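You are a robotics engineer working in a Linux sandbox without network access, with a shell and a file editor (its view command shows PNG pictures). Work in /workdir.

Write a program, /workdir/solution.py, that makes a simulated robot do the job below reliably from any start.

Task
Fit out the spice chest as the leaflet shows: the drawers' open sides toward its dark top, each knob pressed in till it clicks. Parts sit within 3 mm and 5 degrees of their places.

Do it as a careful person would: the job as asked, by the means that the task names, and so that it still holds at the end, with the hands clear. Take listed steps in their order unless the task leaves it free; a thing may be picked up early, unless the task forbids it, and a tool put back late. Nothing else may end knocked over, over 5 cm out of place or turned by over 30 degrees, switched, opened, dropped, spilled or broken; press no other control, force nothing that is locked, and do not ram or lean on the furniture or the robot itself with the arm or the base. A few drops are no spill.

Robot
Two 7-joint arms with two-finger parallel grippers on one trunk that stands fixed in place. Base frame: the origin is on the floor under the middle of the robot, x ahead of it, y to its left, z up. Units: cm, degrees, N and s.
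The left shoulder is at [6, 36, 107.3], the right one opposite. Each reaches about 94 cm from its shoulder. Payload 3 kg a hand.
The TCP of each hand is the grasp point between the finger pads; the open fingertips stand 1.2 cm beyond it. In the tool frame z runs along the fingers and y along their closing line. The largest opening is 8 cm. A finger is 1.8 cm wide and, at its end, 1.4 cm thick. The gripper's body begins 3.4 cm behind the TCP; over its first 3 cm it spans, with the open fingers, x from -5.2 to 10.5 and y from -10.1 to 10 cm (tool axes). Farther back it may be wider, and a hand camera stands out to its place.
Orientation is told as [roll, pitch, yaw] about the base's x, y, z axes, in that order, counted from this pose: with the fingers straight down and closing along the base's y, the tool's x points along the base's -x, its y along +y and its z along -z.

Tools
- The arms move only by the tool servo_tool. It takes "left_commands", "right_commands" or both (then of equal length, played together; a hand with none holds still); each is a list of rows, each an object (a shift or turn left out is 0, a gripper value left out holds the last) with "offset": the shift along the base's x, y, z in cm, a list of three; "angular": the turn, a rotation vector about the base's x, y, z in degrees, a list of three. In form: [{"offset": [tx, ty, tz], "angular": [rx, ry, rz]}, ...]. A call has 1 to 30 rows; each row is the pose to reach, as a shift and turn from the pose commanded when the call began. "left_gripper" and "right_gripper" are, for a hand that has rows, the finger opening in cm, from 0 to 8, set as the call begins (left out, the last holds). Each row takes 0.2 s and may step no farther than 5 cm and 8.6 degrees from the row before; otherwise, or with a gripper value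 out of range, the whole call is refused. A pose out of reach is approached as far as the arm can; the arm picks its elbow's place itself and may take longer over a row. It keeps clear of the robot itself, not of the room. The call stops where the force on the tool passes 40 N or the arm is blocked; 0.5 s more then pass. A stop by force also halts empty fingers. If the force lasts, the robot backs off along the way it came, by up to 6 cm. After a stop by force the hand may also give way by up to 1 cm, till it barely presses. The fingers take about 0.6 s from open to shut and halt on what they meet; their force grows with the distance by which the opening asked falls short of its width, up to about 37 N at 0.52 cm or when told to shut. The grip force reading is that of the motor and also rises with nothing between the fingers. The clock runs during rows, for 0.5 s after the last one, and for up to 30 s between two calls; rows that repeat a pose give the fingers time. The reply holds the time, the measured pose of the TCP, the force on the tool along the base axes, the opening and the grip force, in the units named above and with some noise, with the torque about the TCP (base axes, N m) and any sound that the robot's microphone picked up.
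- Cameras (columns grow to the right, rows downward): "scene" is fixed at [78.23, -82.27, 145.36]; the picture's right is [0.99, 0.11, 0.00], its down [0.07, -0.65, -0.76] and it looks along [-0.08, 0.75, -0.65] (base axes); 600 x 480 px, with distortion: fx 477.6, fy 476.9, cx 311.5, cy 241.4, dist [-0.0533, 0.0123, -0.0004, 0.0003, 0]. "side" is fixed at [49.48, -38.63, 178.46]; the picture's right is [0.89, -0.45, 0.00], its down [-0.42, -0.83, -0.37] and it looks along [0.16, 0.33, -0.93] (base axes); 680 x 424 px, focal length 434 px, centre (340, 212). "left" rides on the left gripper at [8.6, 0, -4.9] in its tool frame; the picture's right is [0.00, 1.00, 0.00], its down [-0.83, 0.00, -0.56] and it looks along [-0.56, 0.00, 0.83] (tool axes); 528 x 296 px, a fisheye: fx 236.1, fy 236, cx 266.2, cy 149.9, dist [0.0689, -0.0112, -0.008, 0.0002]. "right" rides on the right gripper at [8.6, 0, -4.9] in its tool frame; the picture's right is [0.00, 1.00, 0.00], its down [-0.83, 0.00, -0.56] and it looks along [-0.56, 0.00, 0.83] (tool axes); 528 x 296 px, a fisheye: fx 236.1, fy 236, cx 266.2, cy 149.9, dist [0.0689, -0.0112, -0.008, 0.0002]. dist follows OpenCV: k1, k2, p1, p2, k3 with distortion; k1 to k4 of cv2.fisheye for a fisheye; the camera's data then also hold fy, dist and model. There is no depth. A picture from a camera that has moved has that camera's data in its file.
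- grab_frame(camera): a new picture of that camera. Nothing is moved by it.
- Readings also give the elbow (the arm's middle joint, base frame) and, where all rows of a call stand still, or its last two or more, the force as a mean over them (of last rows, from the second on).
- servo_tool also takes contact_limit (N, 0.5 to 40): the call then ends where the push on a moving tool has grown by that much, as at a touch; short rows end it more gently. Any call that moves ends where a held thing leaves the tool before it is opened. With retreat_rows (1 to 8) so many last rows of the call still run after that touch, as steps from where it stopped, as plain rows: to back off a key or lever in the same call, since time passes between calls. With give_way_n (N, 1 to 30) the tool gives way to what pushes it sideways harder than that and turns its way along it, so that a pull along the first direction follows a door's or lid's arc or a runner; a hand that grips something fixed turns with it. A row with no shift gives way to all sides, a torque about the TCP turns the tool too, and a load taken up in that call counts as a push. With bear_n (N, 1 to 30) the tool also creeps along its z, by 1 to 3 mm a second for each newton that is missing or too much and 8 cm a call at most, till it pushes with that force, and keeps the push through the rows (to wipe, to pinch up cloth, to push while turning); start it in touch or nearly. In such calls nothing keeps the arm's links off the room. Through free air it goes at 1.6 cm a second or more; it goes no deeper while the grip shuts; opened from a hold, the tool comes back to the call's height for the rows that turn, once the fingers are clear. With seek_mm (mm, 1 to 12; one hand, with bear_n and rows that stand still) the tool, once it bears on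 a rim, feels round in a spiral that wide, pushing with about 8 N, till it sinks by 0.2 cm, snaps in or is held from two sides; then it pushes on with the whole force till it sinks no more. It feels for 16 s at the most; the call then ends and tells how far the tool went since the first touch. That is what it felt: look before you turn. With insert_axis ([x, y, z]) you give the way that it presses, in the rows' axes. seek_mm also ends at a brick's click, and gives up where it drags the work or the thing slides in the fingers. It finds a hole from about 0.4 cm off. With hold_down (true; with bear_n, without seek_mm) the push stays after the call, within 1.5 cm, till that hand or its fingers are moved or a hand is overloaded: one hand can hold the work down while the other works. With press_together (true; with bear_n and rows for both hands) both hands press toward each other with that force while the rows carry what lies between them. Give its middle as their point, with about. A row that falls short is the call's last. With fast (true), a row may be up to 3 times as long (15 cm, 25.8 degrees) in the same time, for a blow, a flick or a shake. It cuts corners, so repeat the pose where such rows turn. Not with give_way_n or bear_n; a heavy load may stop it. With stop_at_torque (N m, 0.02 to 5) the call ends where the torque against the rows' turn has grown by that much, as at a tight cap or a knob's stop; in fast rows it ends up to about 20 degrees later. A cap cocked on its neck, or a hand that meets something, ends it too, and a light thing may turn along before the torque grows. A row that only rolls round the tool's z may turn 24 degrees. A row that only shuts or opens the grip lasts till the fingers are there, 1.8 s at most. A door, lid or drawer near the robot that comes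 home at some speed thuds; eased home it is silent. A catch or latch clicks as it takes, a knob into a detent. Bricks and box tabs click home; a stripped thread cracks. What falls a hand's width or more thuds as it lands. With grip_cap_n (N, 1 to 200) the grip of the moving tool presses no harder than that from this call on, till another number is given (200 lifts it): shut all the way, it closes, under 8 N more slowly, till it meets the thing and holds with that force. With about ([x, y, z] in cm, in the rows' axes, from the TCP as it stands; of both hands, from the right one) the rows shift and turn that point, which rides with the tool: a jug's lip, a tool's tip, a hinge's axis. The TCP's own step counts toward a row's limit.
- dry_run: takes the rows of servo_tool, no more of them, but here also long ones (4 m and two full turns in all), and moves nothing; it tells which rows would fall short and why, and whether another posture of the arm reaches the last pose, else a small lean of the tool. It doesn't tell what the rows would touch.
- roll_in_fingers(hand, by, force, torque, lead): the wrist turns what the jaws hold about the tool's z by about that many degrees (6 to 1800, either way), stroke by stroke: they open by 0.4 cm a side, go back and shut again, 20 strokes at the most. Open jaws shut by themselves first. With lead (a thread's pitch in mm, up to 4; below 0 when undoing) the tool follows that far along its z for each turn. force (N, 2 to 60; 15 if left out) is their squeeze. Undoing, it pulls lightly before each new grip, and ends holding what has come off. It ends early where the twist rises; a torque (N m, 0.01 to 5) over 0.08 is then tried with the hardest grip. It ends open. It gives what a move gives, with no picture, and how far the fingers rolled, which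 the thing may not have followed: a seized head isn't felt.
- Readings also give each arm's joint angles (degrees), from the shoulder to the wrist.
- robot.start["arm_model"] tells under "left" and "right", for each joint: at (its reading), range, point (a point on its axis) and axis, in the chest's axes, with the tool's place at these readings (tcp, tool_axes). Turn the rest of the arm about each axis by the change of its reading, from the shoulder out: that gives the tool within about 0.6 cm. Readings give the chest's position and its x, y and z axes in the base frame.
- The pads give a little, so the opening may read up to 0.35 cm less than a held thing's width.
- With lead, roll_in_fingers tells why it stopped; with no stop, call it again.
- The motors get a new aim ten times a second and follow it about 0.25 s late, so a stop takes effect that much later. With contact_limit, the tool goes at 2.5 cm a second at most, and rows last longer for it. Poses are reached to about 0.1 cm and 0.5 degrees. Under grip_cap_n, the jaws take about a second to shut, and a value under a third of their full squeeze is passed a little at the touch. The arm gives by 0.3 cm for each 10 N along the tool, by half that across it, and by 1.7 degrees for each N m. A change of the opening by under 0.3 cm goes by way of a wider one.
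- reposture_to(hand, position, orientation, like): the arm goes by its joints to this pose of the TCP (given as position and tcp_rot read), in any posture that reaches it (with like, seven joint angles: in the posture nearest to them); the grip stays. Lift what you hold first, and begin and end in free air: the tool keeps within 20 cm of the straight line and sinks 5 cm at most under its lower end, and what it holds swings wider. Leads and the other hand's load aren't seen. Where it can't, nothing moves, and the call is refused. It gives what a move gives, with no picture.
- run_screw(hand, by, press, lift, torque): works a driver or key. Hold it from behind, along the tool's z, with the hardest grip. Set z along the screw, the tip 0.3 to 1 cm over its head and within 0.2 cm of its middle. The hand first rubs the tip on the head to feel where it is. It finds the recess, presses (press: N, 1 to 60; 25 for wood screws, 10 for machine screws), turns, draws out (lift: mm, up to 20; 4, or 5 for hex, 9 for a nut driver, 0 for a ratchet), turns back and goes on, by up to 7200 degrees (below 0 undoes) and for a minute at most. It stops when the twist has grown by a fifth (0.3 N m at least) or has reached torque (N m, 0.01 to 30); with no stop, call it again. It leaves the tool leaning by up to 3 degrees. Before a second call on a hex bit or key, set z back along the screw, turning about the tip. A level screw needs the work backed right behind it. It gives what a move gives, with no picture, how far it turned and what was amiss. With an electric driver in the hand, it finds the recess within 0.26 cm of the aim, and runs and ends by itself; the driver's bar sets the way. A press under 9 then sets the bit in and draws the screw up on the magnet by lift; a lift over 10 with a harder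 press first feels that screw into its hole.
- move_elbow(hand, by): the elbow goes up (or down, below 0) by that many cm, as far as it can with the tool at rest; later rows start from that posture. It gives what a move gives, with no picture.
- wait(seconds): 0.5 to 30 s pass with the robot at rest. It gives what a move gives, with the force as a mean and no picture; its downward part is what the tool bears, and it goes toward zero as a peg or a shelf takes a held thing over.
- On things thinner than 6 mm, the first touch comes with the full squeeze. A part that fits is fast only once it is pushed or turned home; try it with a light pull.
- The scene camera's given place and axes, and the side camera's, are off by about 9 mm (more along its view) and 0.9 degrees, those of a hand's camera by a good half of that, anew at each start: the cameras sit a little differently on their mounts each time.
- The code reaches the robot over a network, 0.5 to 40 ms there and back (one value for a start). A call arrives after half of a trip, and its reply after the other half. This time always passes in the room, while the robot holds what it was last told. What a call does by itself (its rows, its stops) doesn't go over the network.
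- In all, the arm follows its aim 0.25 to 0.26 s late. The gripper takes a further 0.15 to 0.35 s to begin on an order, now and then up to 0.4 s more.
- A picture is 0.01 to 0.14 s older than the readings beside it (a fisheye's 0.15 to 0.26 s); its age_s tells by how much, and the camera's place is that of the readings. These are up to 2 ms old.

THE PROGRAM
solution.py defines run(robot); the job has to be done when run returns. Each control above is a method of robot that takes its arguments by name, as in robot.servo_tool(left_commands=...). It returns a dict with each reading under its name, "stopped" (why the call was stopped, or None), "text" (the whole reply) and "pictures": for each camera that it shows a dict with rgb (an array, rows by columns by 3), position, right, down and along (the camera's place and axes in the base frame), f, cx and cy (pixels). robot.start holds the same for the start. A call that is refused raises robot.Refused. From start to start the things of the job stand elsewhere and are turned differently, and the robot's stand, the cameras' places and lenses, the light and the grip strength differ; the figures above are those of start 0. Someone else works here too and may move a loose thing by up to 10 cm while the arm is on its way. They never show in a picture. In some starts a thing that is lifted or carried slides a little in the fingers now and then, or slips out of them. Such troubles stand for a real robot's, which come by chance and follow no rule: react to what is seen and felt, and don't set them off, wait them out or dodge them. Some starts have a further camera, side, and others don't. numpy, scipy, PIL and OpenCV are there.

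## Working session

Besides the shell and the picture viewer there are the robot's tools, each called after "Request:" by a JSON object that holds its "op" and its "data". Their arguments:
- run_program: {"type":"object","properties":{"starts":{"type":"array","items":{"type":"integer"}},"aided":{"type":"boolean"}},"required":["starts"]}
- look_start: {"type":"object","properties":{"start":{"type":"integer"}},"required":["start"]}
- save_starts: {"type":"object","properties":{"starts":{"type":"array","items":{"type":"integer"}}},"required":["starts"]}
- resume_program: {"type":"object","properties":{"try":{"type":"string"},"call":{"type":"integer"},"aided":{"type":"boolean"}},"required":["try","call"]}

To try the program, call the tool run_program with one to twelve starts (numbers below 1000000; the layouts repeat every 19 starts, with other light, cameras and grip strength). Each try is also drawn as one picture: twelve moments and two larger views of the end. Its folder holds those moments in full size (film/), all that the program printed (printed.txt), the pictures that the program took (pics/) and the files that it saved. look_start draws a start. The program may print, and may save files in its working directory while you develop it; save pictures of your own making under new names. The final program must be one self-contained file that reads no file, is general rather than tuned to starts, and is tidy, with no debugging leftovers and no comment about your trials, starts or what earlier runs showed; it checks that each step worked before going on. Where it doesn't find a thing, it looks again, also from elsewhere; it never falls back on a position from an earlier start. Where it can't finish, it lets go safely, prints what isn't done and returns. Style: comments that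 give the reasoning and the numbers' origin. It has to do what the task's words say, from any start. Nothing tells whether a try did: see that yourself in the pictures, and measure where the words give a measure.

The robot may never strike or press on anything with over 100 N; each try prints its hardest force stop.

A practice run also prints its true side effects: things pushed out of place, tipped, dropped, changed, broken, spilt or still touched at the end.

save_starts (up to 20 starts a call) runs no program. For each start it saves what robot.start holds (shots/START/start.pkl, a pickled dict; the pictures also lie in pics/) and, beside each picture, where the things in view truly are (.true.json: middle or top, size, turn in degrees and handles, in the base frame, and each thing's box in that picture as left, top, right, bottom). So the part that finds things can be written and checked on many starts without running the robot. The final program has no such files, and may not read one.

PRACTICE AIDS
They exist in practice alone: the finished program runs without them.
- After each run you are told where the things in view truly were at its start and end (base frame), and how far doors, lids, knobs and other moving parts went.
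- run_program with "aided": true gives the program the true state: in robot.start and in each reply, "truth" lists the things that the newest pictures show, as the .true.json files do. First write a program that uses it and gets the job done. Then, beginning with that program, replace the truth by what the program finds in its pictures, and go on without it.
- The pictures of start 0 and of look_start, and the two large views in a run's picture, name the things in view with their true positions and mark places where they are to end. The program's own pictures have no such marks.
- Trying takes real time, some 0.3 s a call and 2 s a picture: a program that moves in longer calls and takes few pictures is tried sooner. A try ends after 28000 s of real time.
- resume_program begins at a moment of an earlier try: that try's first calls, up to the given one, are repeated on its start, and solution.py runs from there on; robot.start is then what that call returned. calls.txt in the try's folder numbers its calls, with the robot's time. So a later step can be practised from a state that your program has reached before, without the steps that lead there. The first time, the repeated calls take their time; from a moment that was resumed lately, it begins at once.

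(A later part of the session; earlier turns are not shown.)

```bash
cd /workdir; grep -E "^(right|left) \[|short" runs/002_start4/printed.txt | cut -c1-200; cd runs/002_start4/pics; python3 - <<'E'
import cv2,numpy as np
def m(fs,out,s=1.75):
    ims=[cv2.resize(cv2.imread(f),None,fx=s,fy=s,interpolation=cv2.INTER_CUBIC) for f in fs]
    cv2.imwrite('/workdir/tmp/'+out,np.vstack([np.hstack(ims[i:i+2]) for i in range(0,len(ims),2)]))
m(['009_right.png','011_right.png','013_right.png','016_right.png','019_right.png','023_right.png'],'a.png')
m(['027_left.png','029_left.png','032_left.png','036_left.png','038_left.png','021_right.png'],'b.png')
a=cv2.imread('006_right.png');b=cv2.imread('042_left.png')
cv2.imwrite('/workdir/tmp/c.png',cv2.resize(np.vstack([a[::-1,::-1],b[::-1,::-1]]),None,fx=3,fy=3,interpolation=cv2.INTER_CUBIC))
E
```

```text
right [ 60 -10 100] -> [ 60.06 -10.04 100.11] [-0.1, 0.1, 0.0] None []
right [ 75 -10 100] -> [ 75.11 -10.09  99.99] [0.0, -24.8, 0.0] None []
right [ 82  -8 104] -> [ 81.97  -7.94 103.94] [-0.1, -35.0, 0.0] None []
right [75 -7 95] -> [74.97 -6.77 95.17] [0.2, -0.2, 0.2] None []
right [70 -7 98] -> [69.94 -6.84 97.96] [-0.3, 24.9, -0.1] None []
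right [68 -7 92] -> [68.15 -7.   91.97] [-0.3, 25.0, -0.1] None []
right [68 -7 92] -> [67.93 -6.96 92.  ] [0.0, 15.0, 89.9] None []
right [68 -7 92] -> [68.02 -7.06 91.92] [-0.2, 15.2, -90.1] None []
right [ 68 -30  95] -> [ 68.03 -29.94  94.87] [-0.1, -0.1, 0.2] None []
right [ 72 -25  88] -> [ 72.02 -24.72  88.06] [-0.2, -0.1, 0.1] None []
right [ 55 -30 105] -> [ 54.94 -29.97 104.97] [-0.1, -0.2, 0.0] None []
left [78 23 95] -> [77.99 23.05 95.03] [0.0, 0.0, 0.0] None []
left [80 23 88] -> [79.77 23.24 87.96] [0.0, 0.1, 0.0] None []
left [76 23 92] -> [76.07 22.9  92.  ] [0.2, 0.2, -90.0] None []
left [70 30 92] -> [69.92 29.85 92.13] [0.2, -0.1, 0.0] None []
left [57.5 28.9 82. ] -> [57.4  28.92 81.87] [0.2, -0.2, -0.1] None []
left [53.5 28.9 81. ] -> [53.49 29.03 80.92] [0.0, -29.9, 0.1] None []
left [ 60  20 100] -> [ 59.93  19.97 100.08] [-0.1, 0.1, -0.1] None []
left [ 80  12 104] -> [ 80.02  11.92 103.84] [0.0, -34.9, 0.2] None []
{'stopped': None, 'text': 'left hand would fall short: row 1 (row 1: the arm is stretched; short by 7.3 cm and 0.0 degrees; no clear posture reaches the last pose from here)', 'left hand would fall sh
```

View /workdir/tmp/a.png

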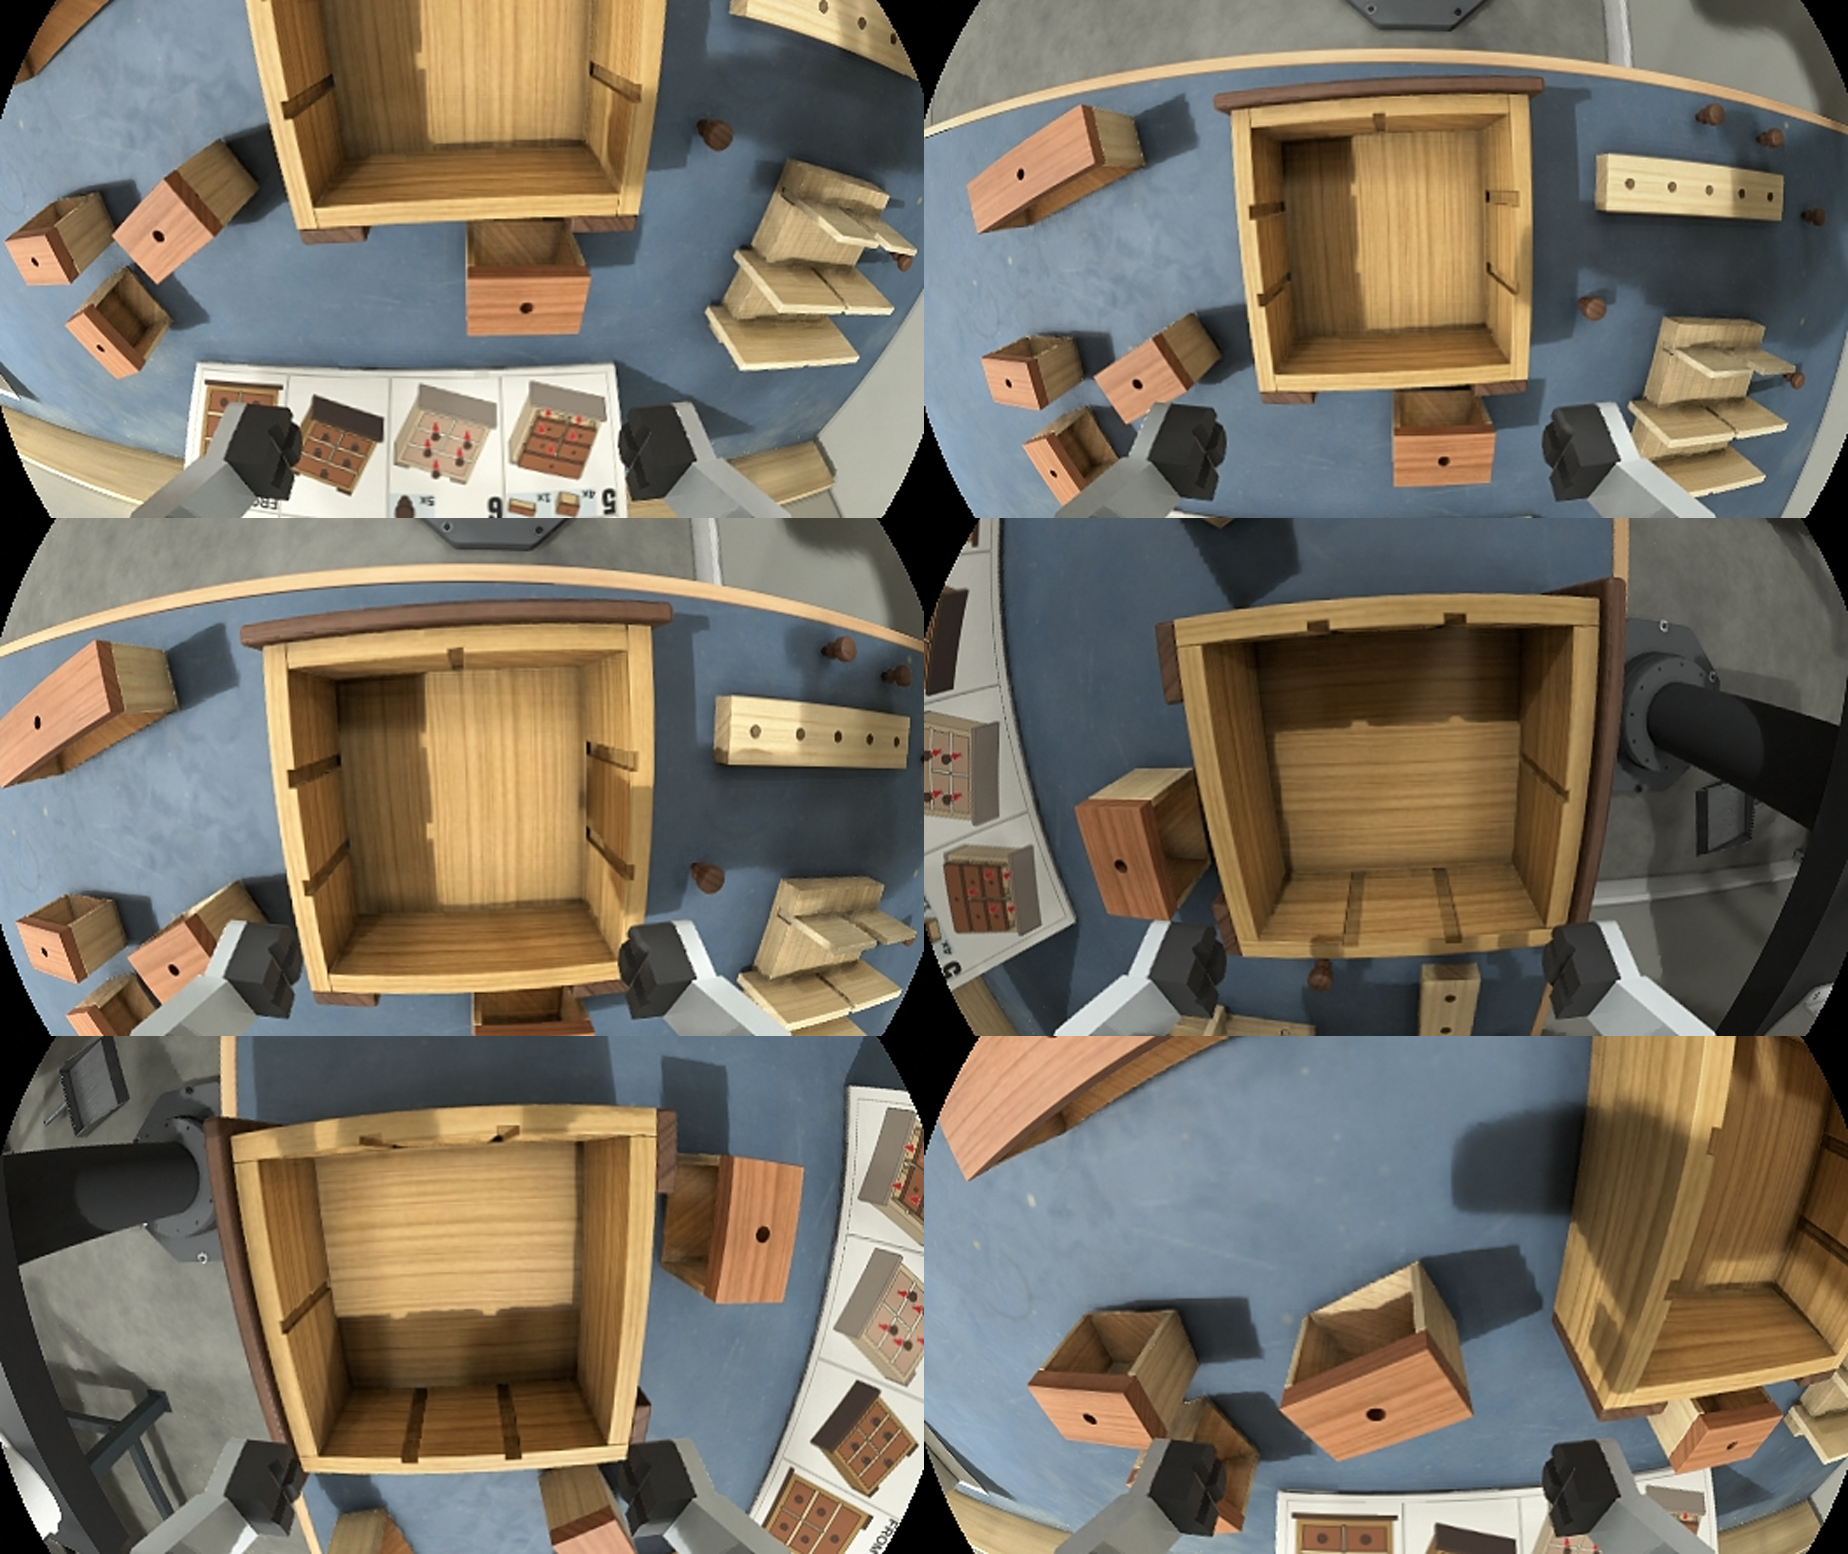

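View /workdir/tmp/b.png

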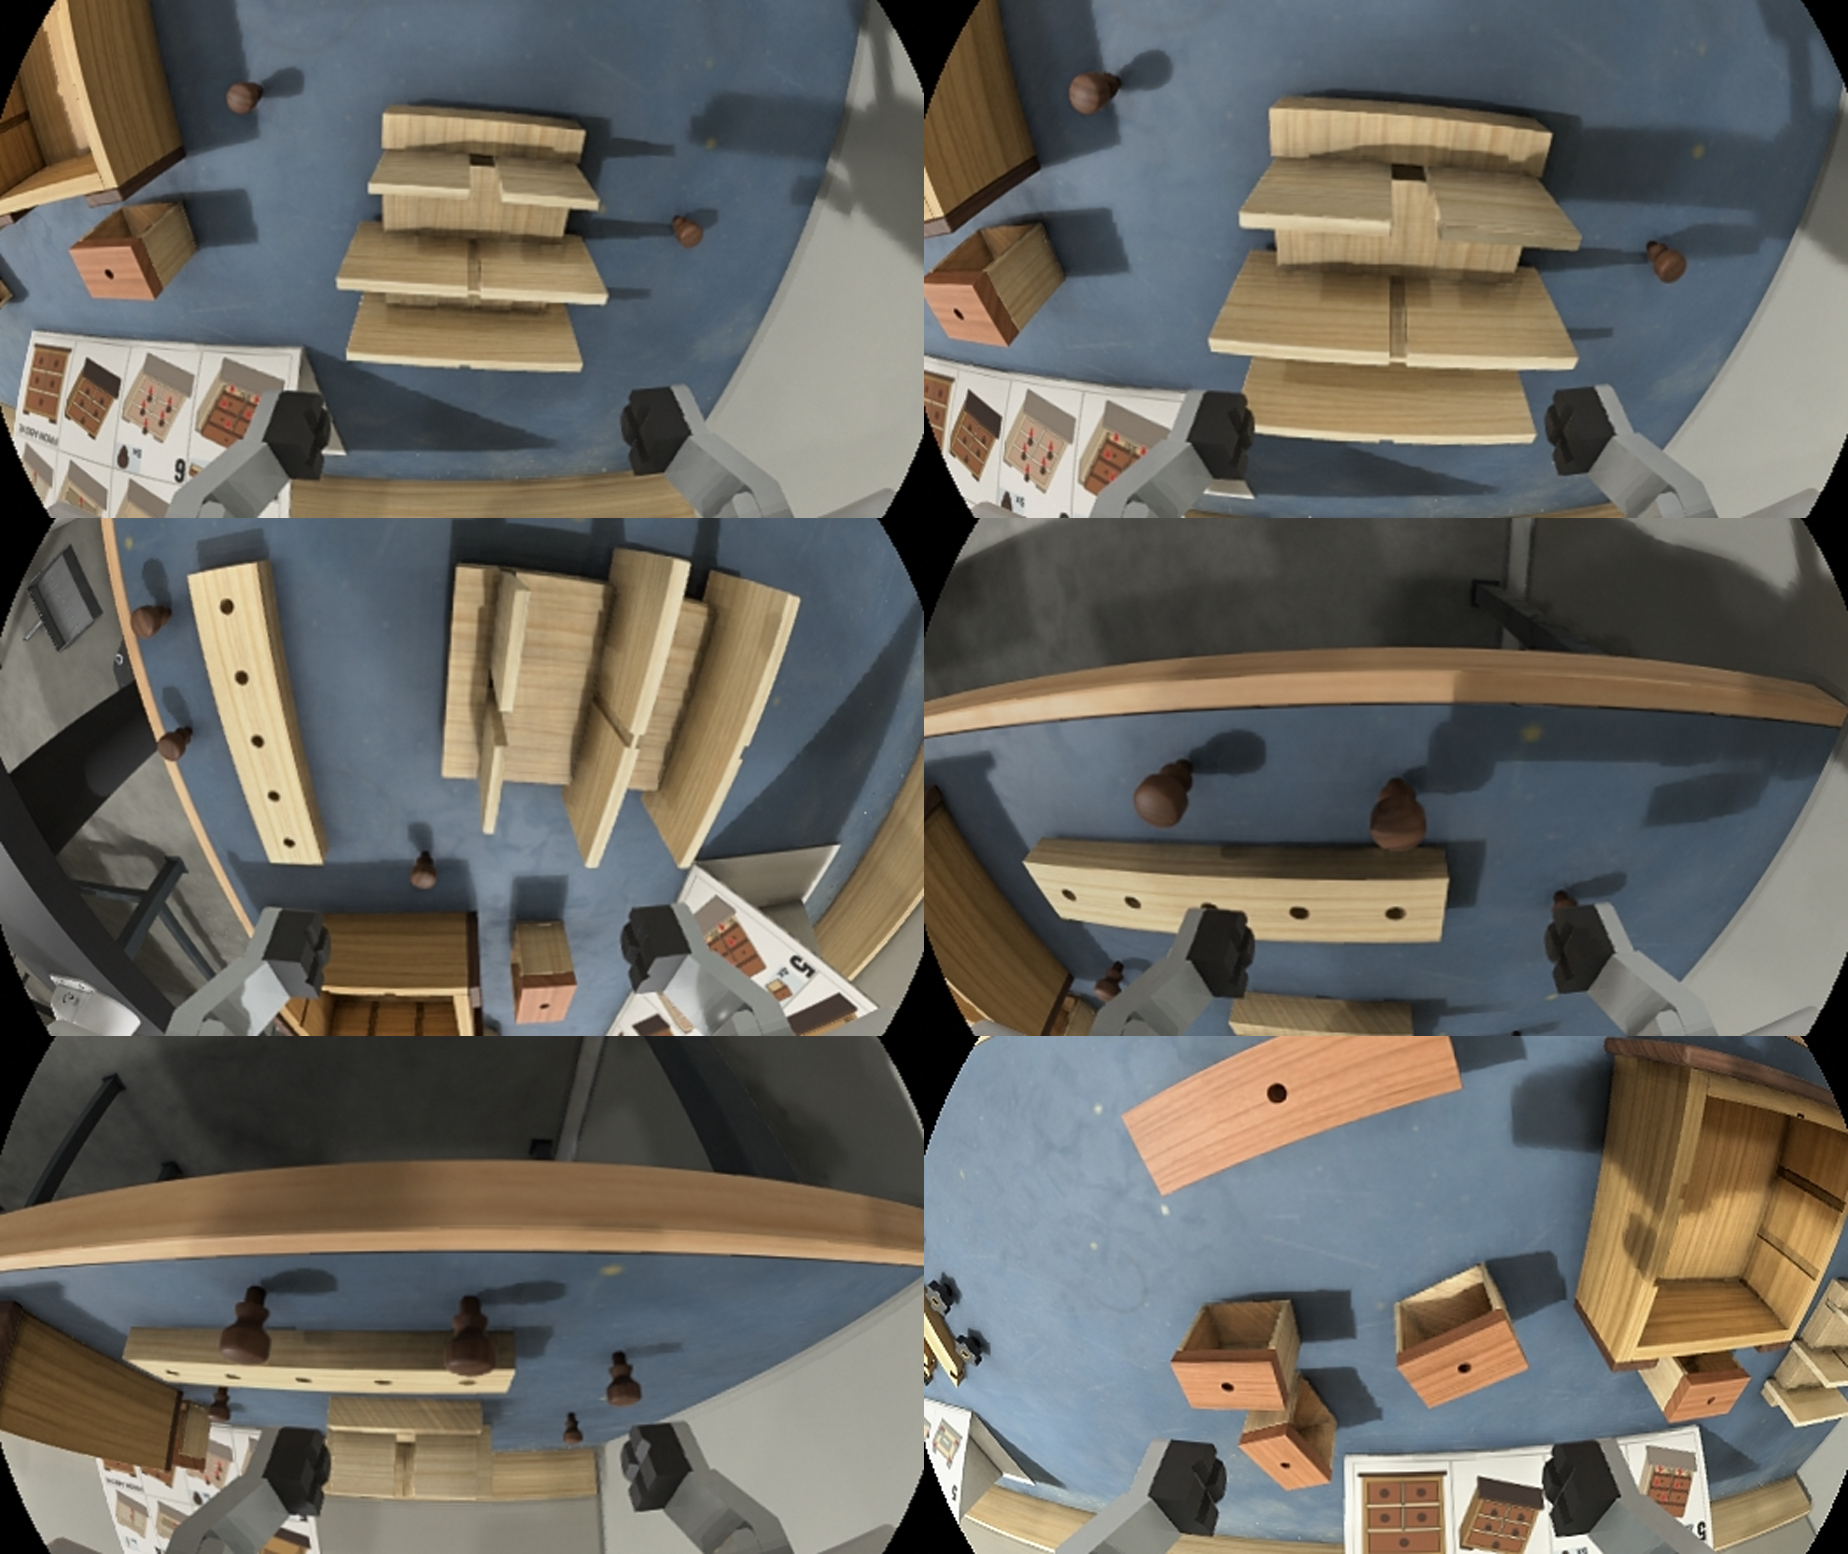

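View /workdir/tmp/c.png

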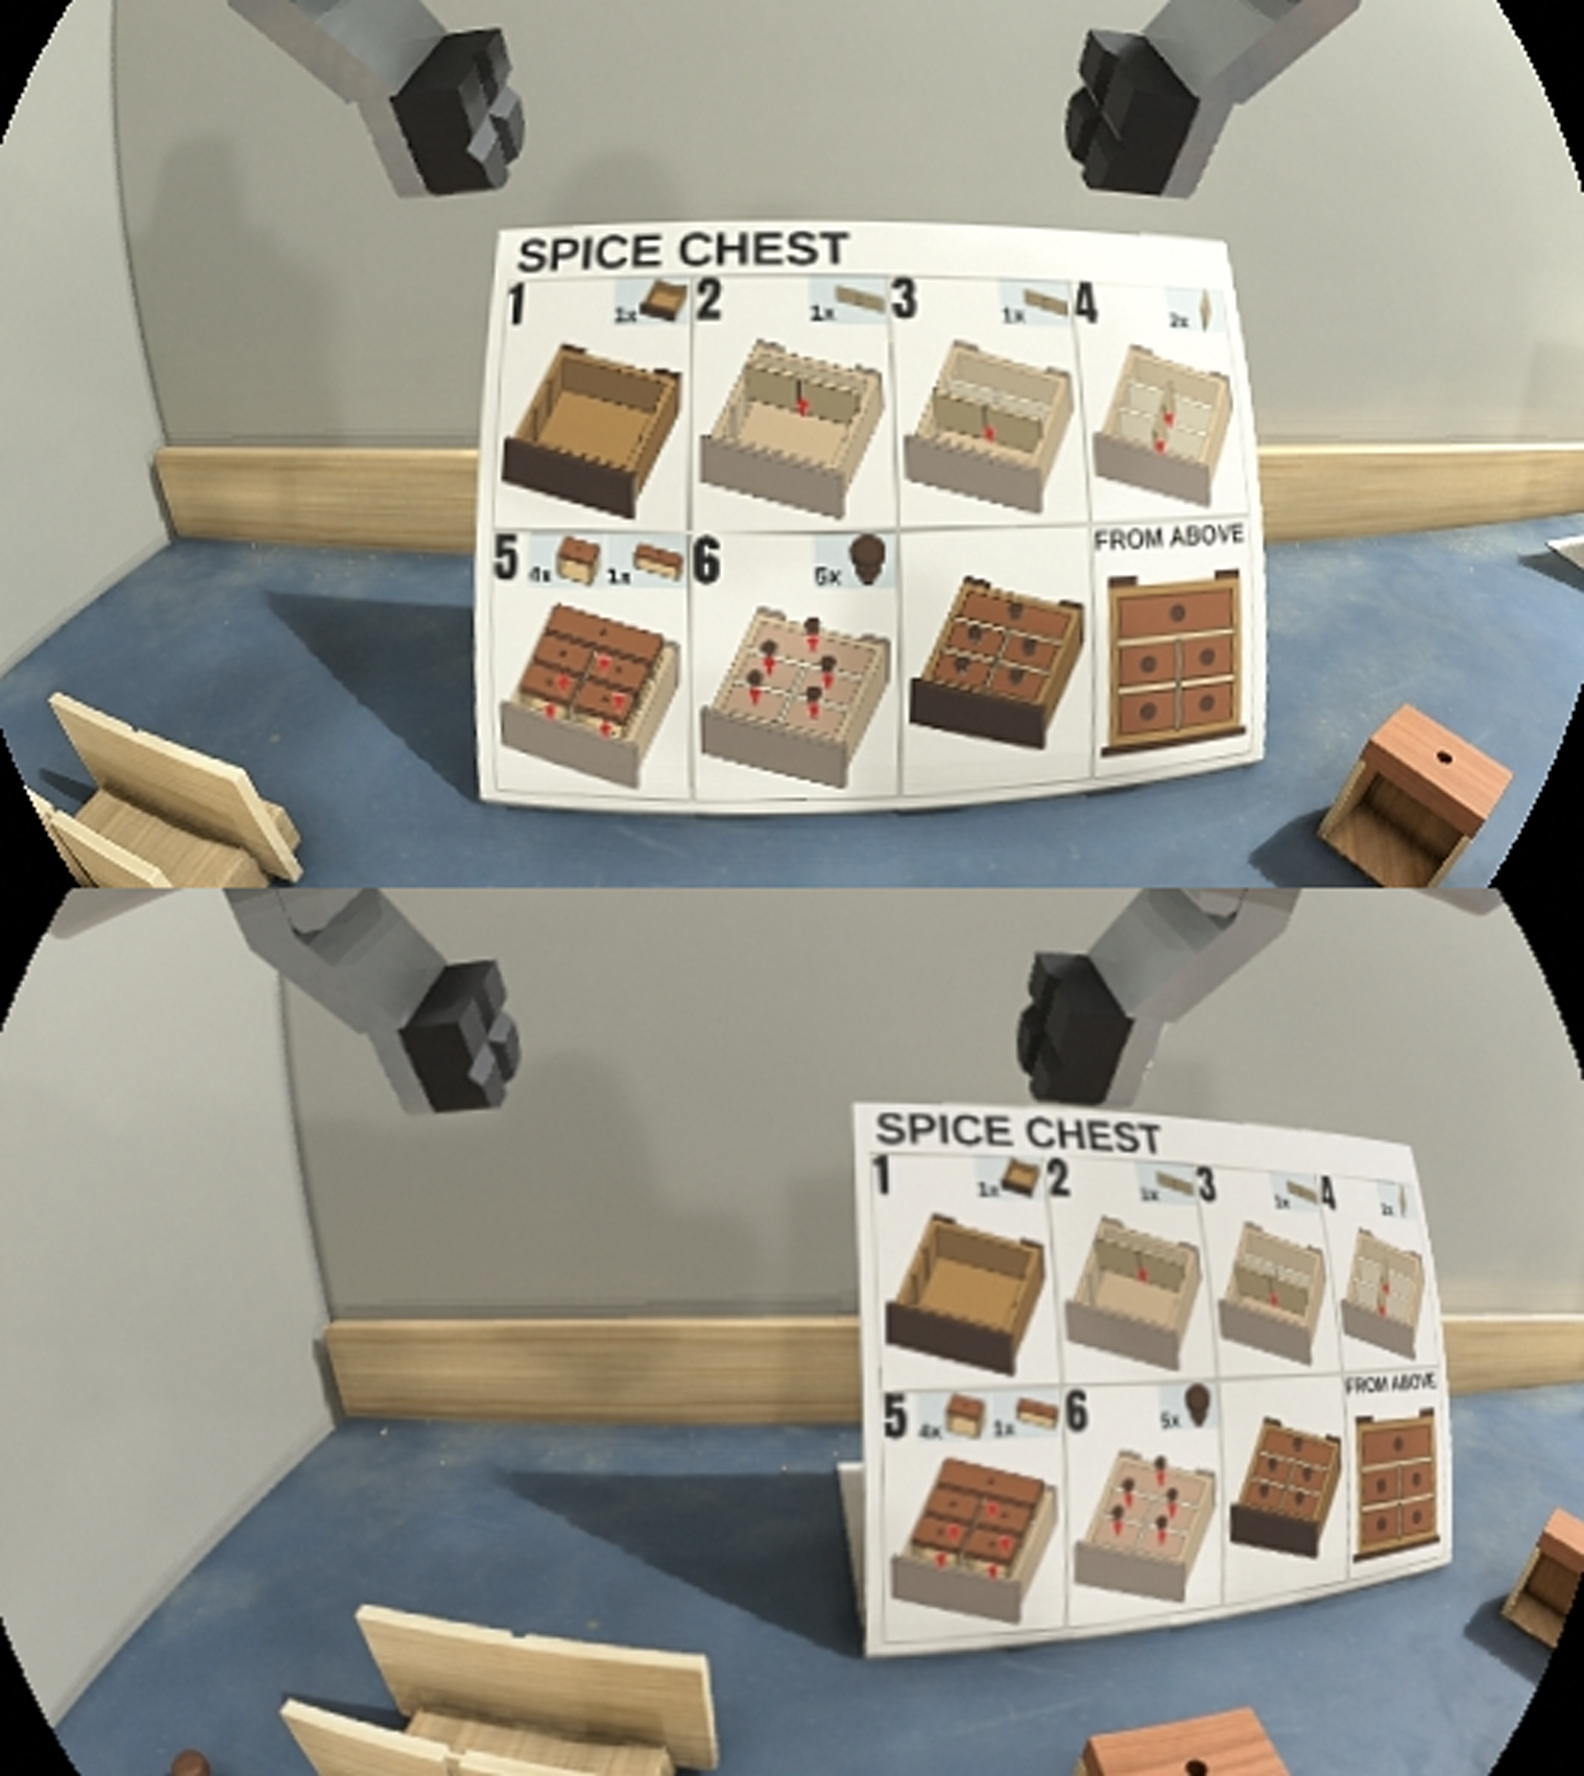

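```bash
cd /workdir; mkdir -p dev; cat > dev/base.py <<'E'
import numpy as np, pickle, os, sys, time
from scipy.spatial.transform import Rotation as Rot
np.set_printoptions(precision=2,suppress=True,linewidth=200)
R0=np.diag([-1.,1,-1])
def rot(rpy): return Rot.from_euler('xyz',rpy,degrees=True).as_matrix()@R0
class H:
    def __init__(s,robot):
        s.r=robot; s.last=robot.start; s.log=[]
        s.p={h:np.array(s.last[h+'_position']) for h in('left','right')}
        s.R={h:rot(s.last[h+'_tcp_rot']) for h in('left','right')}
    def show(s,h,tag=''):
        L=s.last;q=np.array(L[h+'_position'])
        extra=[l for l in L['text'].split('\n') if not l.startswith(('left_','right_','chest','time','left joints','right joints'))]
        print(f"{L['time']:6.1f}",tag,h,s.p[h],'err',q-s.p[h],Rot.from_matrix(rot(L[h+'_tcp_rot'])@s.R[h].T).as_rotvec(degrees=True),'F',L[h+'_force'],'T',L[h+'_torque'],'o',L[h+'_opening'],L[h+'_gripper_force'],L['stopped'],extra)
    def move(s,h,p,R=None,grip=None,step=4,hold=1,**kw):
        if R is None: R=s.R[h]
        d=np.array(p,float)-s.p[h]; w=Rot.from_matrix(R@s.R[h].T).as_rotvec(degrees=True)
        n=int(max(1,np.ceil(np.linalg.norm(d)/step),np.ceil(np.linalg.norm(w)/7)))
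        n=min(n,30-hold)
        rows=[dict(offset=(d*k/n).tolist(),angular=(w*k/n).tolist()) for k in list(range(1,n+1))+[n]*hold]
        a={h+'_commands':rows}
        if grip is not None: a[h+'_gripper']=grip
        s.last=s.r.servo_tool(**a,**kw)
        q=np.array(s.last[h+'_position'])
        s.p[h]=np.array(p,float); s.R[h]=R
        s.show(h)
        if s.last['stopped'] or np.linalg.norm(q-p)>0.8:
            s.p[h]=q; s.R[h]=rot(s.last[h+'_tcp_rot'])
    def rel(s,h,d,**kw): s.move(h,s.p[h]+np.array(d),**kw)
    def grip(s,h,g,**kw): s.move(h,s.p[h],grip=g,hold=5,**kw)
    def wait(s,h,t):
        s.last=s.r.wait(seconds=t); s.show(h,'wait')
    def pic(s,c):
        r=s.r.grab_frame(camera=c); s.log.append((dict(s.last),dict(r)))
        return r
    def save(s): pickle.dump(s.log,open('log.pkl','wb'))
E
cat > dev/e2.py <<'E'
def run(robot):
    t0=time.time()
    h=H(robot)
    r='right';l='left'
    h.move(r,[72,-25,95],rot([0,0,0]))
    for i in range(3): h.wait(r,0.5)
    for d in ([0.1,0,0],[0.1,0,0],[-0.05,0,0],[-0.05,0,0],[0,0.05,0],[0,0.05,0],[0,-0.1,0],[0,0,.05],[0,0,-0.05]):
        h.rel(r,d); h.wait(r,0.5)
    print(time.time()-t0)
    for pitch in (0,-20,-40):
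        h.move(r,[70,-36,95],rot([0,0,0]))
        print(pitch,robot.dry_run(right_commands=[dict(offset=[30,0,-14],angular=[0,pitch,0])])['text'])
    print(time.time()-t0)
    # drag the case by its right wall
    h.move(r,[68,-15,92],rot([0,0,3]),grip=4)
    h.move(r,[67.9,-15.3,80.3],step=2)
    h.grip(r,0)
    h.pic(r)
    h.rel(r,[0,-3,0],step=0.5); h.wait(r,1)
    h.rel(r,[-3,0,0],step=0.5); h.wait(r,1)
    h.rel(r,[0,-3,0],step=0.5); h.wait(r,1)
    h.rel(r,[0,0,2],step=0.5); h.wait(r,1)
    h.pic('scene')
    h.rel(r,[0,0,-2],step=0.5); h.wait(r,1)
    h.grip(r,4)
    h.rel(r,[0,0,15])
    h.move(r,[55,-30,105])
    # drag the rest by a divider
    h.move(l,[77.2,20.6,92],rot([0,0,85]),grip=3)
    h.move(l,[77.2,20.6,80.3],step=2)
    h.grip(l,0); h.pic(l)
    h.rel(l,[-3,0,0],step=0.5); h.wait(l,1)
    h.rel(l,[-4,0,0],step=0.5); h.wait(l,1)
    h.pic('scene')
    h.grip(l,3)
    h.rel(l,[0,0,15])
    print(time.time()-t0)
    # show the hand to the scene camera
    h.move(l,[55,30,105],rot([0,0,0]))
    for yaw in (0,90,180):
        h.move(r,[80,-40,112],rot([0,0,yaw]),grip=8); h.pic('scene')
    h.move(r,[80,-40,112],rot([0,0,90]))
    h.move(r,[78,-40,118],rot([-45,0,0])); h.pic('scene')
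    h.move(r,[78,-40,118],rot([0,-45,90])); h.pic('scene')
    h.save()
E
cat dev/base.py dev/e2.py > solution.py
```

```text
(no output)
```

Request:
{"op": "run_program", "data": {"starts": [4], "aided": true}}

```text
start 4: the program ran to its end; ended at 96 s after 69 calls; force stops 0; side effects: none; picture: runs/003_start4/film.png
truly, at the start (base frame, cm): spice chest case middle [67.5, -6.9, 78.1], turned 93.0 degrees; one-groove shelf middle [89.4, 22.8, 78.2], turned -95.0 degrees; two-groove shelf middle [83.5, 23.3, 78.2], turned -95.0 degrees; divider middle [77.8, 27.1, 78.2], turned -95.0 degrees; divider middle [77.2, 20.6, 78.2], turned -95.0 degrees; wide drawer middle [61.6, -34.5, 77.5], turned -73.0 degrees; small drawer middle [77.4, -25.1, 77.5], turned 120.0 degrees; small drawer middle [79.2, -40.5, 77.5], turned 92.0 degrees; small drawer middle [82.7, -2.8, 77.5], turned 90.0 degrees; small drawer middle [88.4, -38.1, 77.5], turned 22.0 degrees; drawer knob middle [82.6, 39.0, 75.5], turned 5.0 degrees; drawer knob middle [56.5, 20.6, 75.5], turned -56.0 degrees; drawer knob middle [64.4, 37.3, 75.5], turned 39.0 degrees; drawer knob middle [57.5, 28.9, 75.5], turned -22.0 degrees; drawer knob middle [72.8, 9.4, 75.5], turned 115.0 degrees; knob rack middle [63.0, 20.5, 74.9], turned -90.0 degrees
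truly, at the end (base frame, cm): spice chest case middle [64.7, -13.1, 78.1], turned 93.0 degrees; one-groove shelf middle [82.5, 22.8, 78.2], turned -96.0 degrees; two-groove shelf middle [76.5, 23.5, 78.2], turned -96.0 degrees; divider middle [70.9, 27.4, 78.2], turned -97.0 degrees; divider middle [70.2, 20.7, 78.2], turned -95.0 degrees; wide drawer middle [61.6, -34.5, 77.5], turned -73.0 degrees; small drawer middle [77.4, -25.1, 77.5], turned 120.0 degrees; small drawer middle [79.2, -40.5, 77.5], turned 92.0 degrees; small drawer middle [82.7, -2.8, 77.5], turned 90.0 degrees; small drawer middle [88.4, -38.1, 77.5], turned 22.0 degrees; drawer knob middle [82.6, 39.0, 75.5], turned 5.0 degrees; drawer knob middle [56.5, 20.6, 75.5], turned -56.0 degrees; drawer knob middle [64.4, 37.3, 75.5], turned 39.0 degrees; drawer knob middle [57.5, 28.9, 75.5], turned -22.0 degrees; drawer knob middle [72.8, 9.4, 75.5], turned 115.0 degrees; knob rack middle [63.0, 20.5, 74.9], turned -90.0 degrees
 80.3] err [ 0.01 -0.03  0.02] [ 0.1   0.01 -0.  ] F [0.1, -0.2, -0.8] T [-0.02, -0.02, -0.01] o 4.0 0.0 None []
  52.5  right [ 64.9 -21.3  95.3] err [-0.1  -0.02 -0.19] [ 0.11 -0.09  0.  ] F [0.4, 0.6, 0.2] T [0.02, -0.01, -0.04] o 4.0 0.0 None []
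  54.2  right [ 55. -30. 105.] err [ 0.01 -0.11  0.01] [ 0.11 -0.09  0.  ] F [-0.5, 0.5, -0.2] T [0.0, 0.02, -0.01] o 4.0 0.0 None []
  57.5  left [77.2 20.6 92. ] err [ 0.08 -0.1  -0.16] [0.02 0.2  0.1 ] F [-0.6, 0.4, 0.1] T [-0.01, 0.0, -0.03] o 2.98 0.0 None []
  59.5  left [77.2 20.6 80.3] err [ 0.11 -0.01 -0.01] [ 0.02  0.2  -0.  ] F [0.5, 0.3, -0.3] T [-0.02, 0.01, -0.01] o 2.98 0.1 None []
  61.6  left [77.2 20.6 80.3] err [ 0.11 -0.02  0.01] [ 0.02  0.2  -0.  ] F [-0.3, 0.1, 0.1] T [-0.06, -0.01, -0.01] o 0.55 34.1 None []
  63.5  left [74.2 20.6 80.3] err [-0.03  0.04  0.01] [ 0.01  0.1  -0.  ] F [0.4, 0.5, -0.2] T [-0.01, -0.01, 0.0] o 0.55 34.1 None []
  65.1 wait left [74.2 20.6 80.3] err [-0.02  0.05  0.01] [ 0.01  0.1  -0.  ] F [-0.5, 0.4, 0.6] T [-0.02, 0.02, -0.01] o 0.55 34.4 None []
  67.4  left [70.2 20.6 80.3] err [-0.02  0.12  0.03] [0. 0. 0.] F [0.8, 0.2, 0.2] T [0.0, -0.02, 0.02] o 0.55 34.0 None []
  68.9 wait left [70.2 20.6 80.3] err [-0.07  0.1   0.03] [0. 0. 0.] F [1.3, -0.7, 0.1] T [0.01, -0.03, -0.03] o 0.55 34.1 None []
  70.9  left [70.2 20.6 80.3] err [-0.07  0.1   0.04] [0. 0. 0.] F [0.9, 0.2, -0.8] T [0.02, -0.01, -0.01] o 2.93 0.1 None []
  72.4  left [70.2 20.6 95.3] err [ 0.16 -0.2  -0.04] [0. 0. 0.] F [-1.1, 0.0, 0.2] T [0.0, 0.0, 0.0] o 2.93 0.1 None []
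83.94035959243774
  75.8  left [ 55.  30. 105.] err [-0.08  0.   -0.01] [-0.2  0.   0. ] F [0.9, -0.4, -0.8] T [-0.03, 0.03, 0.01] o 2.93 0.1 None []
  77.9  right [ 80. -40. 112.] err [-0.05  0.24 -0.22] [-0.2  0.1 -0.2] F [0.5, -0.7, 0.8] T [0.0, 0.02, -0.02] o 8.02 0.1 None []
  81.3  right [ 80. -40. 112.] err [ 0.02 -0.04  0.  ] [0.  0.1 0. ] F [0.6, -0.4, 0.3] T [0.02, -0.03, 0.01] o 8.02 0.0 None []
  84.7  right [ 80. -40. 112.] err [0.04 0.03 0.  ] [-0.1 -0.2 -0.1] F [0.6, 0.5, -0.3] T [0.02, -0.03, 0.02] o 8.02 0.0 None []
  88.0  right [ 80. -40. 112.] err [ 0.01  0.01 -0.05] [ 0.   0.  -0.1] F [0.1, 0.0, -0.2] T [0.0, -0.02, 0.0] o 8.02 0.1 None []
  91.8  right [ 78. -40. 118.] err [ 0.04 -0.05 -0.09] [-0.1 -0.2  0.3] F [0.7, -0.2, -0.6] T [0.03, 0.01, -0.01] o 8.02 0.2 None []
  96.1  right [ 78. -40. 118.] err [-0.04  0.06 -0.04] [ 0.2  -0.07  0.23] F [0.0, 0.2, 0.7] T [0.0, -0.01, -0.01] o 8.02 0.0 None []
```

```bash
cd /workdir; head -48 runs/003_start4/printed.txt | cut -c1-220; ls runs/003_start4/pics/*.png; cd runs/003_start4/pics;  python3 - <<'E'
import cv2,numpy as np,glob
fs=sorted(glob.glob('*_scene.png'))[2:]
ims=[cv2.imread(f) for f in fs]
cv2.imwrite('/workdir/tmp/a.png',np.vstack([np.hstack(ims[i:i+3]) for i in range(0,6,3)]))
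E
```

```text
   2.0  right [ 72. -25.  95.] err [ 0.06 -0.17  0.03] [0.  0.1 0. ] F [0.4, -0.2, -0.4] T [0.01, 0.0, -0.02] o 8.0 0.0 None []
   3.0 wait right [ 72. -25.  95.] err [ 0.05 -0.15  0.07] [0. 0. 0.] F [0.0, -0.5, 0.2] T [-0.03, 0.0, -0.03] o 8.0 0.2 None []
   4.0 wait right [ 72. -25.  95.] err [ 0.05 -0.15  0.07] [0. 0. 0.] F [1.4, -0.3, -0.7] T [0.05, -0.01, 0.0] o 8.0 0.0 None []
   5.1 wait right [ 72. -25.  95.] err [ 0.05 -0.15  0.07] [0. 0. 0.] F [-0.2, 0.1, -0.4] T [0.01, 0.03, 0.01] o 8.0 0.1 None []
   6.0  right [ 72.1 -25.   95. ] err [ 0.05 -0.14  0.07] [0. 0. 0.] F [-0.3, 0.1, -0.2] T [0.0, 0.02, -0.02] o 8.0 0.1 None []
   7.0 wait right [ 72.1 -25.   95. ] err [ 0.05 -0.14  0.08] [0. 0. 0.] F [-1.2, 0.4, 0.6] T [0.0, 0.01, 0.05] o 8.0 0.0 None []
   8.0  right [ 72.2 -25.   95. ] err [-0.07 -0.03  0.07] [0. 0. 0.] F [0.6, -0.6, -0.7] T [-0.01, 0.01, -0.03] o 8.0 0.1 None []
   9.0 wait right [ 72.2 -25.   95. ] err [-0.07 -0.04  0.07] [0. 0. 0.] F [-0.3, 0.5, 0.5] T [0.03, 0.01, -0.01] o 8.0 0.1 None []
   9.9  right [ 72.15 -25.    95.  ] err [-0.02 -0.04  0.07] [0. 0. 0.] F [0.7, -0.2, 0.2] T [0.04, 0.0, -0.01] o 8.0 0.0 None []
  10.9 wait right [ 72.15 -25.    95.  ] err [-0.02 -0.04  0.07] [0. 0. 0.] F [-1.1, 0.0, 0.0] T [0.01, 0.0, 0.02] o 8.0 0.0 None []
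  11.9  right [ 72.1 -25.   95. ] err [ 0.01  0.07 -0.03] [0. 0. 0.] F [-0.5, 0.2, -0.1] T [0.0, 0.0, -0.03] o 8.0 0.0 None []
  12.9 wait right [ 72.1 -25.   95. ] err [ 0.01  0.07 -0.02] [0. 0. 0.] F [0.9, -0.1, 1.0] T [0.01, 0.02, 0.0] o 8.0 0.0 None []
  13.8  right [ 72.1  -24.95  95.  ] err [ 0.01  0.02 -0.02] [0. 0. 0.] F [-0.9, -0.3, 0.4] T [0.01, 0.03, 0.0] o 8.0 0.2 None []
  14.8 wait right [ 72.1  -24.95  95.  ] err [ 0.01  0.02 -0.02] [0. 0. 0.] F [-0.4, -0.4, 0.5] T [0.01, -0.02, 0.01] o 8.0 0.1 None []
  15.8  right [ 72.1 -24.9  95. ] err [ 0.01 -0.03 -0.02] [0. 0. 0.] F [0.3, 0.3, -0.1] T [-0.02, -0.03, 0.02] o 8.0 0.1 None []
  16.8 wait right [ 72.1 -24.9  95. ] err [ 0.01 -0.03 -0.02] [0. 0. 0.] F [0.1, 1.1, -0.2] T [0.03, 0.0, -0.01] o 8.0 0.1 None []
  17.7  right [ 72.1 -25.   95. ] err [ 0.01  0.07 -0.02] [0. 0. 0.] F [-0.6, -0.3, 0.0] T [-0.03, 0.01, 0.03] o 8.0 0.1 None []
  18.7 wait right [ 72.1 -25.   95. ] err [ 0.01  0.07 -0.02] [0. 0. 0.] F [0.1, -0.5, -0.5] T [-0.04, 0.0, 0.04] o 8.0 0.1 None []
  19.7  right [ 72.1  -25.    95.05] err [ 0.02 -0.02  0.03] [0. 0. 0.] F [-0.6, 1.0, 0.5] T [-0.04, -0.01, 0.0] o 8.0 0.0 None []
  20.7 wait right [ 72.1  -25.    95.05] err [ 0.02 -0.02  0.01] [0. 0. 0.] F [0.1, 0.1, -0.9] T [0.04, 0.01, -0.03] o 8.0 0.1 None []
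  21.6  right [ 72.1 -25.   95. ] err [0.   0.08 0.  ] [0. 0. 0.] F [0.6, 0.0, -0.6] T [0.0, 0.01, 0.03] o 8.0 0.1 None []
  22.6 wait right [ 72.1 -25.   95. ] err [0.   0.07 0.01] [0. 0. 0.] F [-0.3, -0.7, 0.2] T [-0.01, 0.0, -0.02] o 8.0 0.1 None []
16.380820274353027
  24.1  right [ 70. -36.  95.] err [-0.12  0.    0.25] [0. 0. 0.] F [-0.3, -0.1, 0.2] T [0.0, 0.0, -0.01] o 8.0 0.1 None []
0 right hand would fall short: row 1 (row 1: the arm is stretched; short by 14.6 cm and 0.0 degrees; no clear posture reaches the last pose from here)
  25.1  right [ 70. -36.  95.] err [-0.12 -0.01  0.25] [0. 0. 0.] F [-0.4, -0.1, -0.4] T [-0.02, 0.02, 0.02] o 8.0 0.0 None []
-20 right hand would fall short: row 1 (row 1: the arm is stretched; short by 9.0 cm and 5.0 degrees; no clear posture reaches the last pose from here)
  26.0  right [ 70. -36.  95.] err [-0.12 -0.01  0.25] [0. 0. 0.] F [0.4, 0.5, 0.5] T [-0.02, -0.01, 0.06] o 8.0 0.1 None []
-40 right hand would fall short: row 1 (row 1: the arm is stretched; short by 4.3 cm and 5.0 degrees; no clear posture reaches the last pose from here)
20.79315733909607
  28.0  right [ 68. -15.  92.] err [-0.03 -0.04 -0.18] [ 0.18  0.31 -0.  ] F [0.1, -0.2, -0.3] T [-0.04, 0.03, 0.0] o 4.02 0.0 None []
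  29.9  right [ 67.9 -15.3  80.3] err [-0.14  0.06 -0.08] [ 0.18  0.31 -0.1 ] F [1.1, 0.2, 0.1] T [-0.01, 0.02, 0.02] o 4.02 0.0 None []
  32.2  right [ 67.9 -15.3  80.3] err [-0.15  0.08 -0.06] [ 0.09  0.2  -0.1 ] F [0.4, 1.4, 0.0] T [-0.04, 0.0, -0.06] o 1.21 33.7 None []
  34.2  right [ 67.9 -18.3  80.3] err [ 0.    0.14 -0.06] [ 0.01 -0.2  -0.  ] F [0.0, 0.8, 0.1] T [-0.04, 0.38, 0.05] o 1.21 33.3 None []
  35.8 wait right [ 67.9 -18.3  80.3] err [ 0.    0.14 -0.06] [ 0.01 -0.2  -0.  ] F [-0.2, 0.3, -0.5] T [0.02, -0.28, 0.02] o 1.21 34.6 None []
  37.7  right [ 64.9 -18.3  80.3] err [-0.06  0.04 -0.08] [ 0.01 -0.2  -0.2 ] F [0.4, -0.5, 1.4] T [-0.05, 0.39, -0.13] o 1.21 33.7 None []
  39.2 wait right [ 64.9 -18.3  80.3] err [-0.06  0.04 -0.08] [ 0.01 -0.2  -0.1 ] F [-0.6, -0.6, 1.2] T [-0.07, 0.28, 0.0] o 1.21 34.1 None []
  41.1  right [ 64.9 -21.3  80.3] err [ 0.01  0.01 -0.07] [ 0.01 -0.2   0.1 ] F [-0.9, 0.8, 0.9] T [-0.01, 0.31, -0.01] o 1.21 33.9 None []
  42.7 wait right [ 64.9 -21.3  80.3] err [ 0.    0.01 -0.07] [ 0.01 -0.2   0.1 ] F [0.6, 0.2, 0.9] T [-0.11, 0.38, 0.04] o 1.21 34.0 None []
  44.2  right [ 64.9 -21.3  82.3] err [-0.05 -0.03 -0.03] [-0.3  -0.02  0.  ] F [0.3, -0.4, -6.1] T [-0.56, -0.04, 0.01] o 1.21 34.0 None []
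  45.7 wait right [ 64.9 -21.3  82.3] err [-0.04 -0.03 -0.03] [-0.3  -0.02  0.  ] F [-0.2, 0.2, -6.2] T [-0.53, -0.1, -0.02] o 1.21 34.1 None []
  47.3  right [ 64.9 -21.3  80.3] err [ 0.01 -0.03  0.01] [ 0.1   0.01 -0.  ] F [0.6, -0.7, -6.5] T [-0.52, -0.09, -0.04] o 1.21 34.0 None []
  48.8 wait right [ 64.9 -21.3  80.3] err [ 0.01 -0.03  0.03] [ 0.1   0.01 -0.  ] F [0.6, -0.9, -6.5] T [-0.51, -0.13, 0.0] o 1.21 33.6 None []
  51.0  right [ 64.9 -21.3  80.3] err [ 0.01 -0.03  0.02] [ 0.1   0.01 -0.  ] F [0.1, -0.2, -0.8] T [-0.02, -0.02, -0.01] o 4.0 0.0 None []
  52.5  right [ 64.9 -21.3  95.3] err [-0.1  -0.02 -0.19] [ 0.11 -0.09  0.  ] F [0.4, 0.6, 0.2] T [0.02, -0.01, -0.04] o 4.0 0.0 None []
  54.2  right [ 55. -30. 105.] err [ 0.01 -0.11  0.01] [ 0.11 -0.09  0.  ] F [-0.5, 0.5, -0.2] T [0.0, 0.02, -0.01] o 4.0 0.0 None []
  57.5  left [77.2 20.6 92. ] err [ 0.08 -0.1  -0.16] [0.02 0.2  0.1 ] F [-0.6, 0.4, 0.1] T [-0.01, 0.0, -0.03] o 2.98 0.0 None []
  59.5  left [77.2 20.6 80.3] err [ 0.11 -0.01 -0.01] [ 0.02  0.2  -0.  ] F [0.5, 0.3, -0.3] T [-0.02, 0.01, -0.01] o 2.98 0.1 None []
runs/003_start4/pics/000_left.png
runs/003_start4/pics/000_right.png
runs/003_start4/pics/000_scene.png
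runs/003_start4/pics/000_side.png
runs/003_start4/pics/037_right.png
runs/003_start4/pics/048_scene.png
runs/003_start4/pics/059_left.png
runs/003_start4/pics/066_scene.png
runs/003_start4/pics/072_scene.png
runs/003_start4/pics/074_scene.png
runs/003_start4/pics/076_scene.png
runs/003_start4/pics/080_scene.png
runs/003_start4/pics/082_scene.png
```

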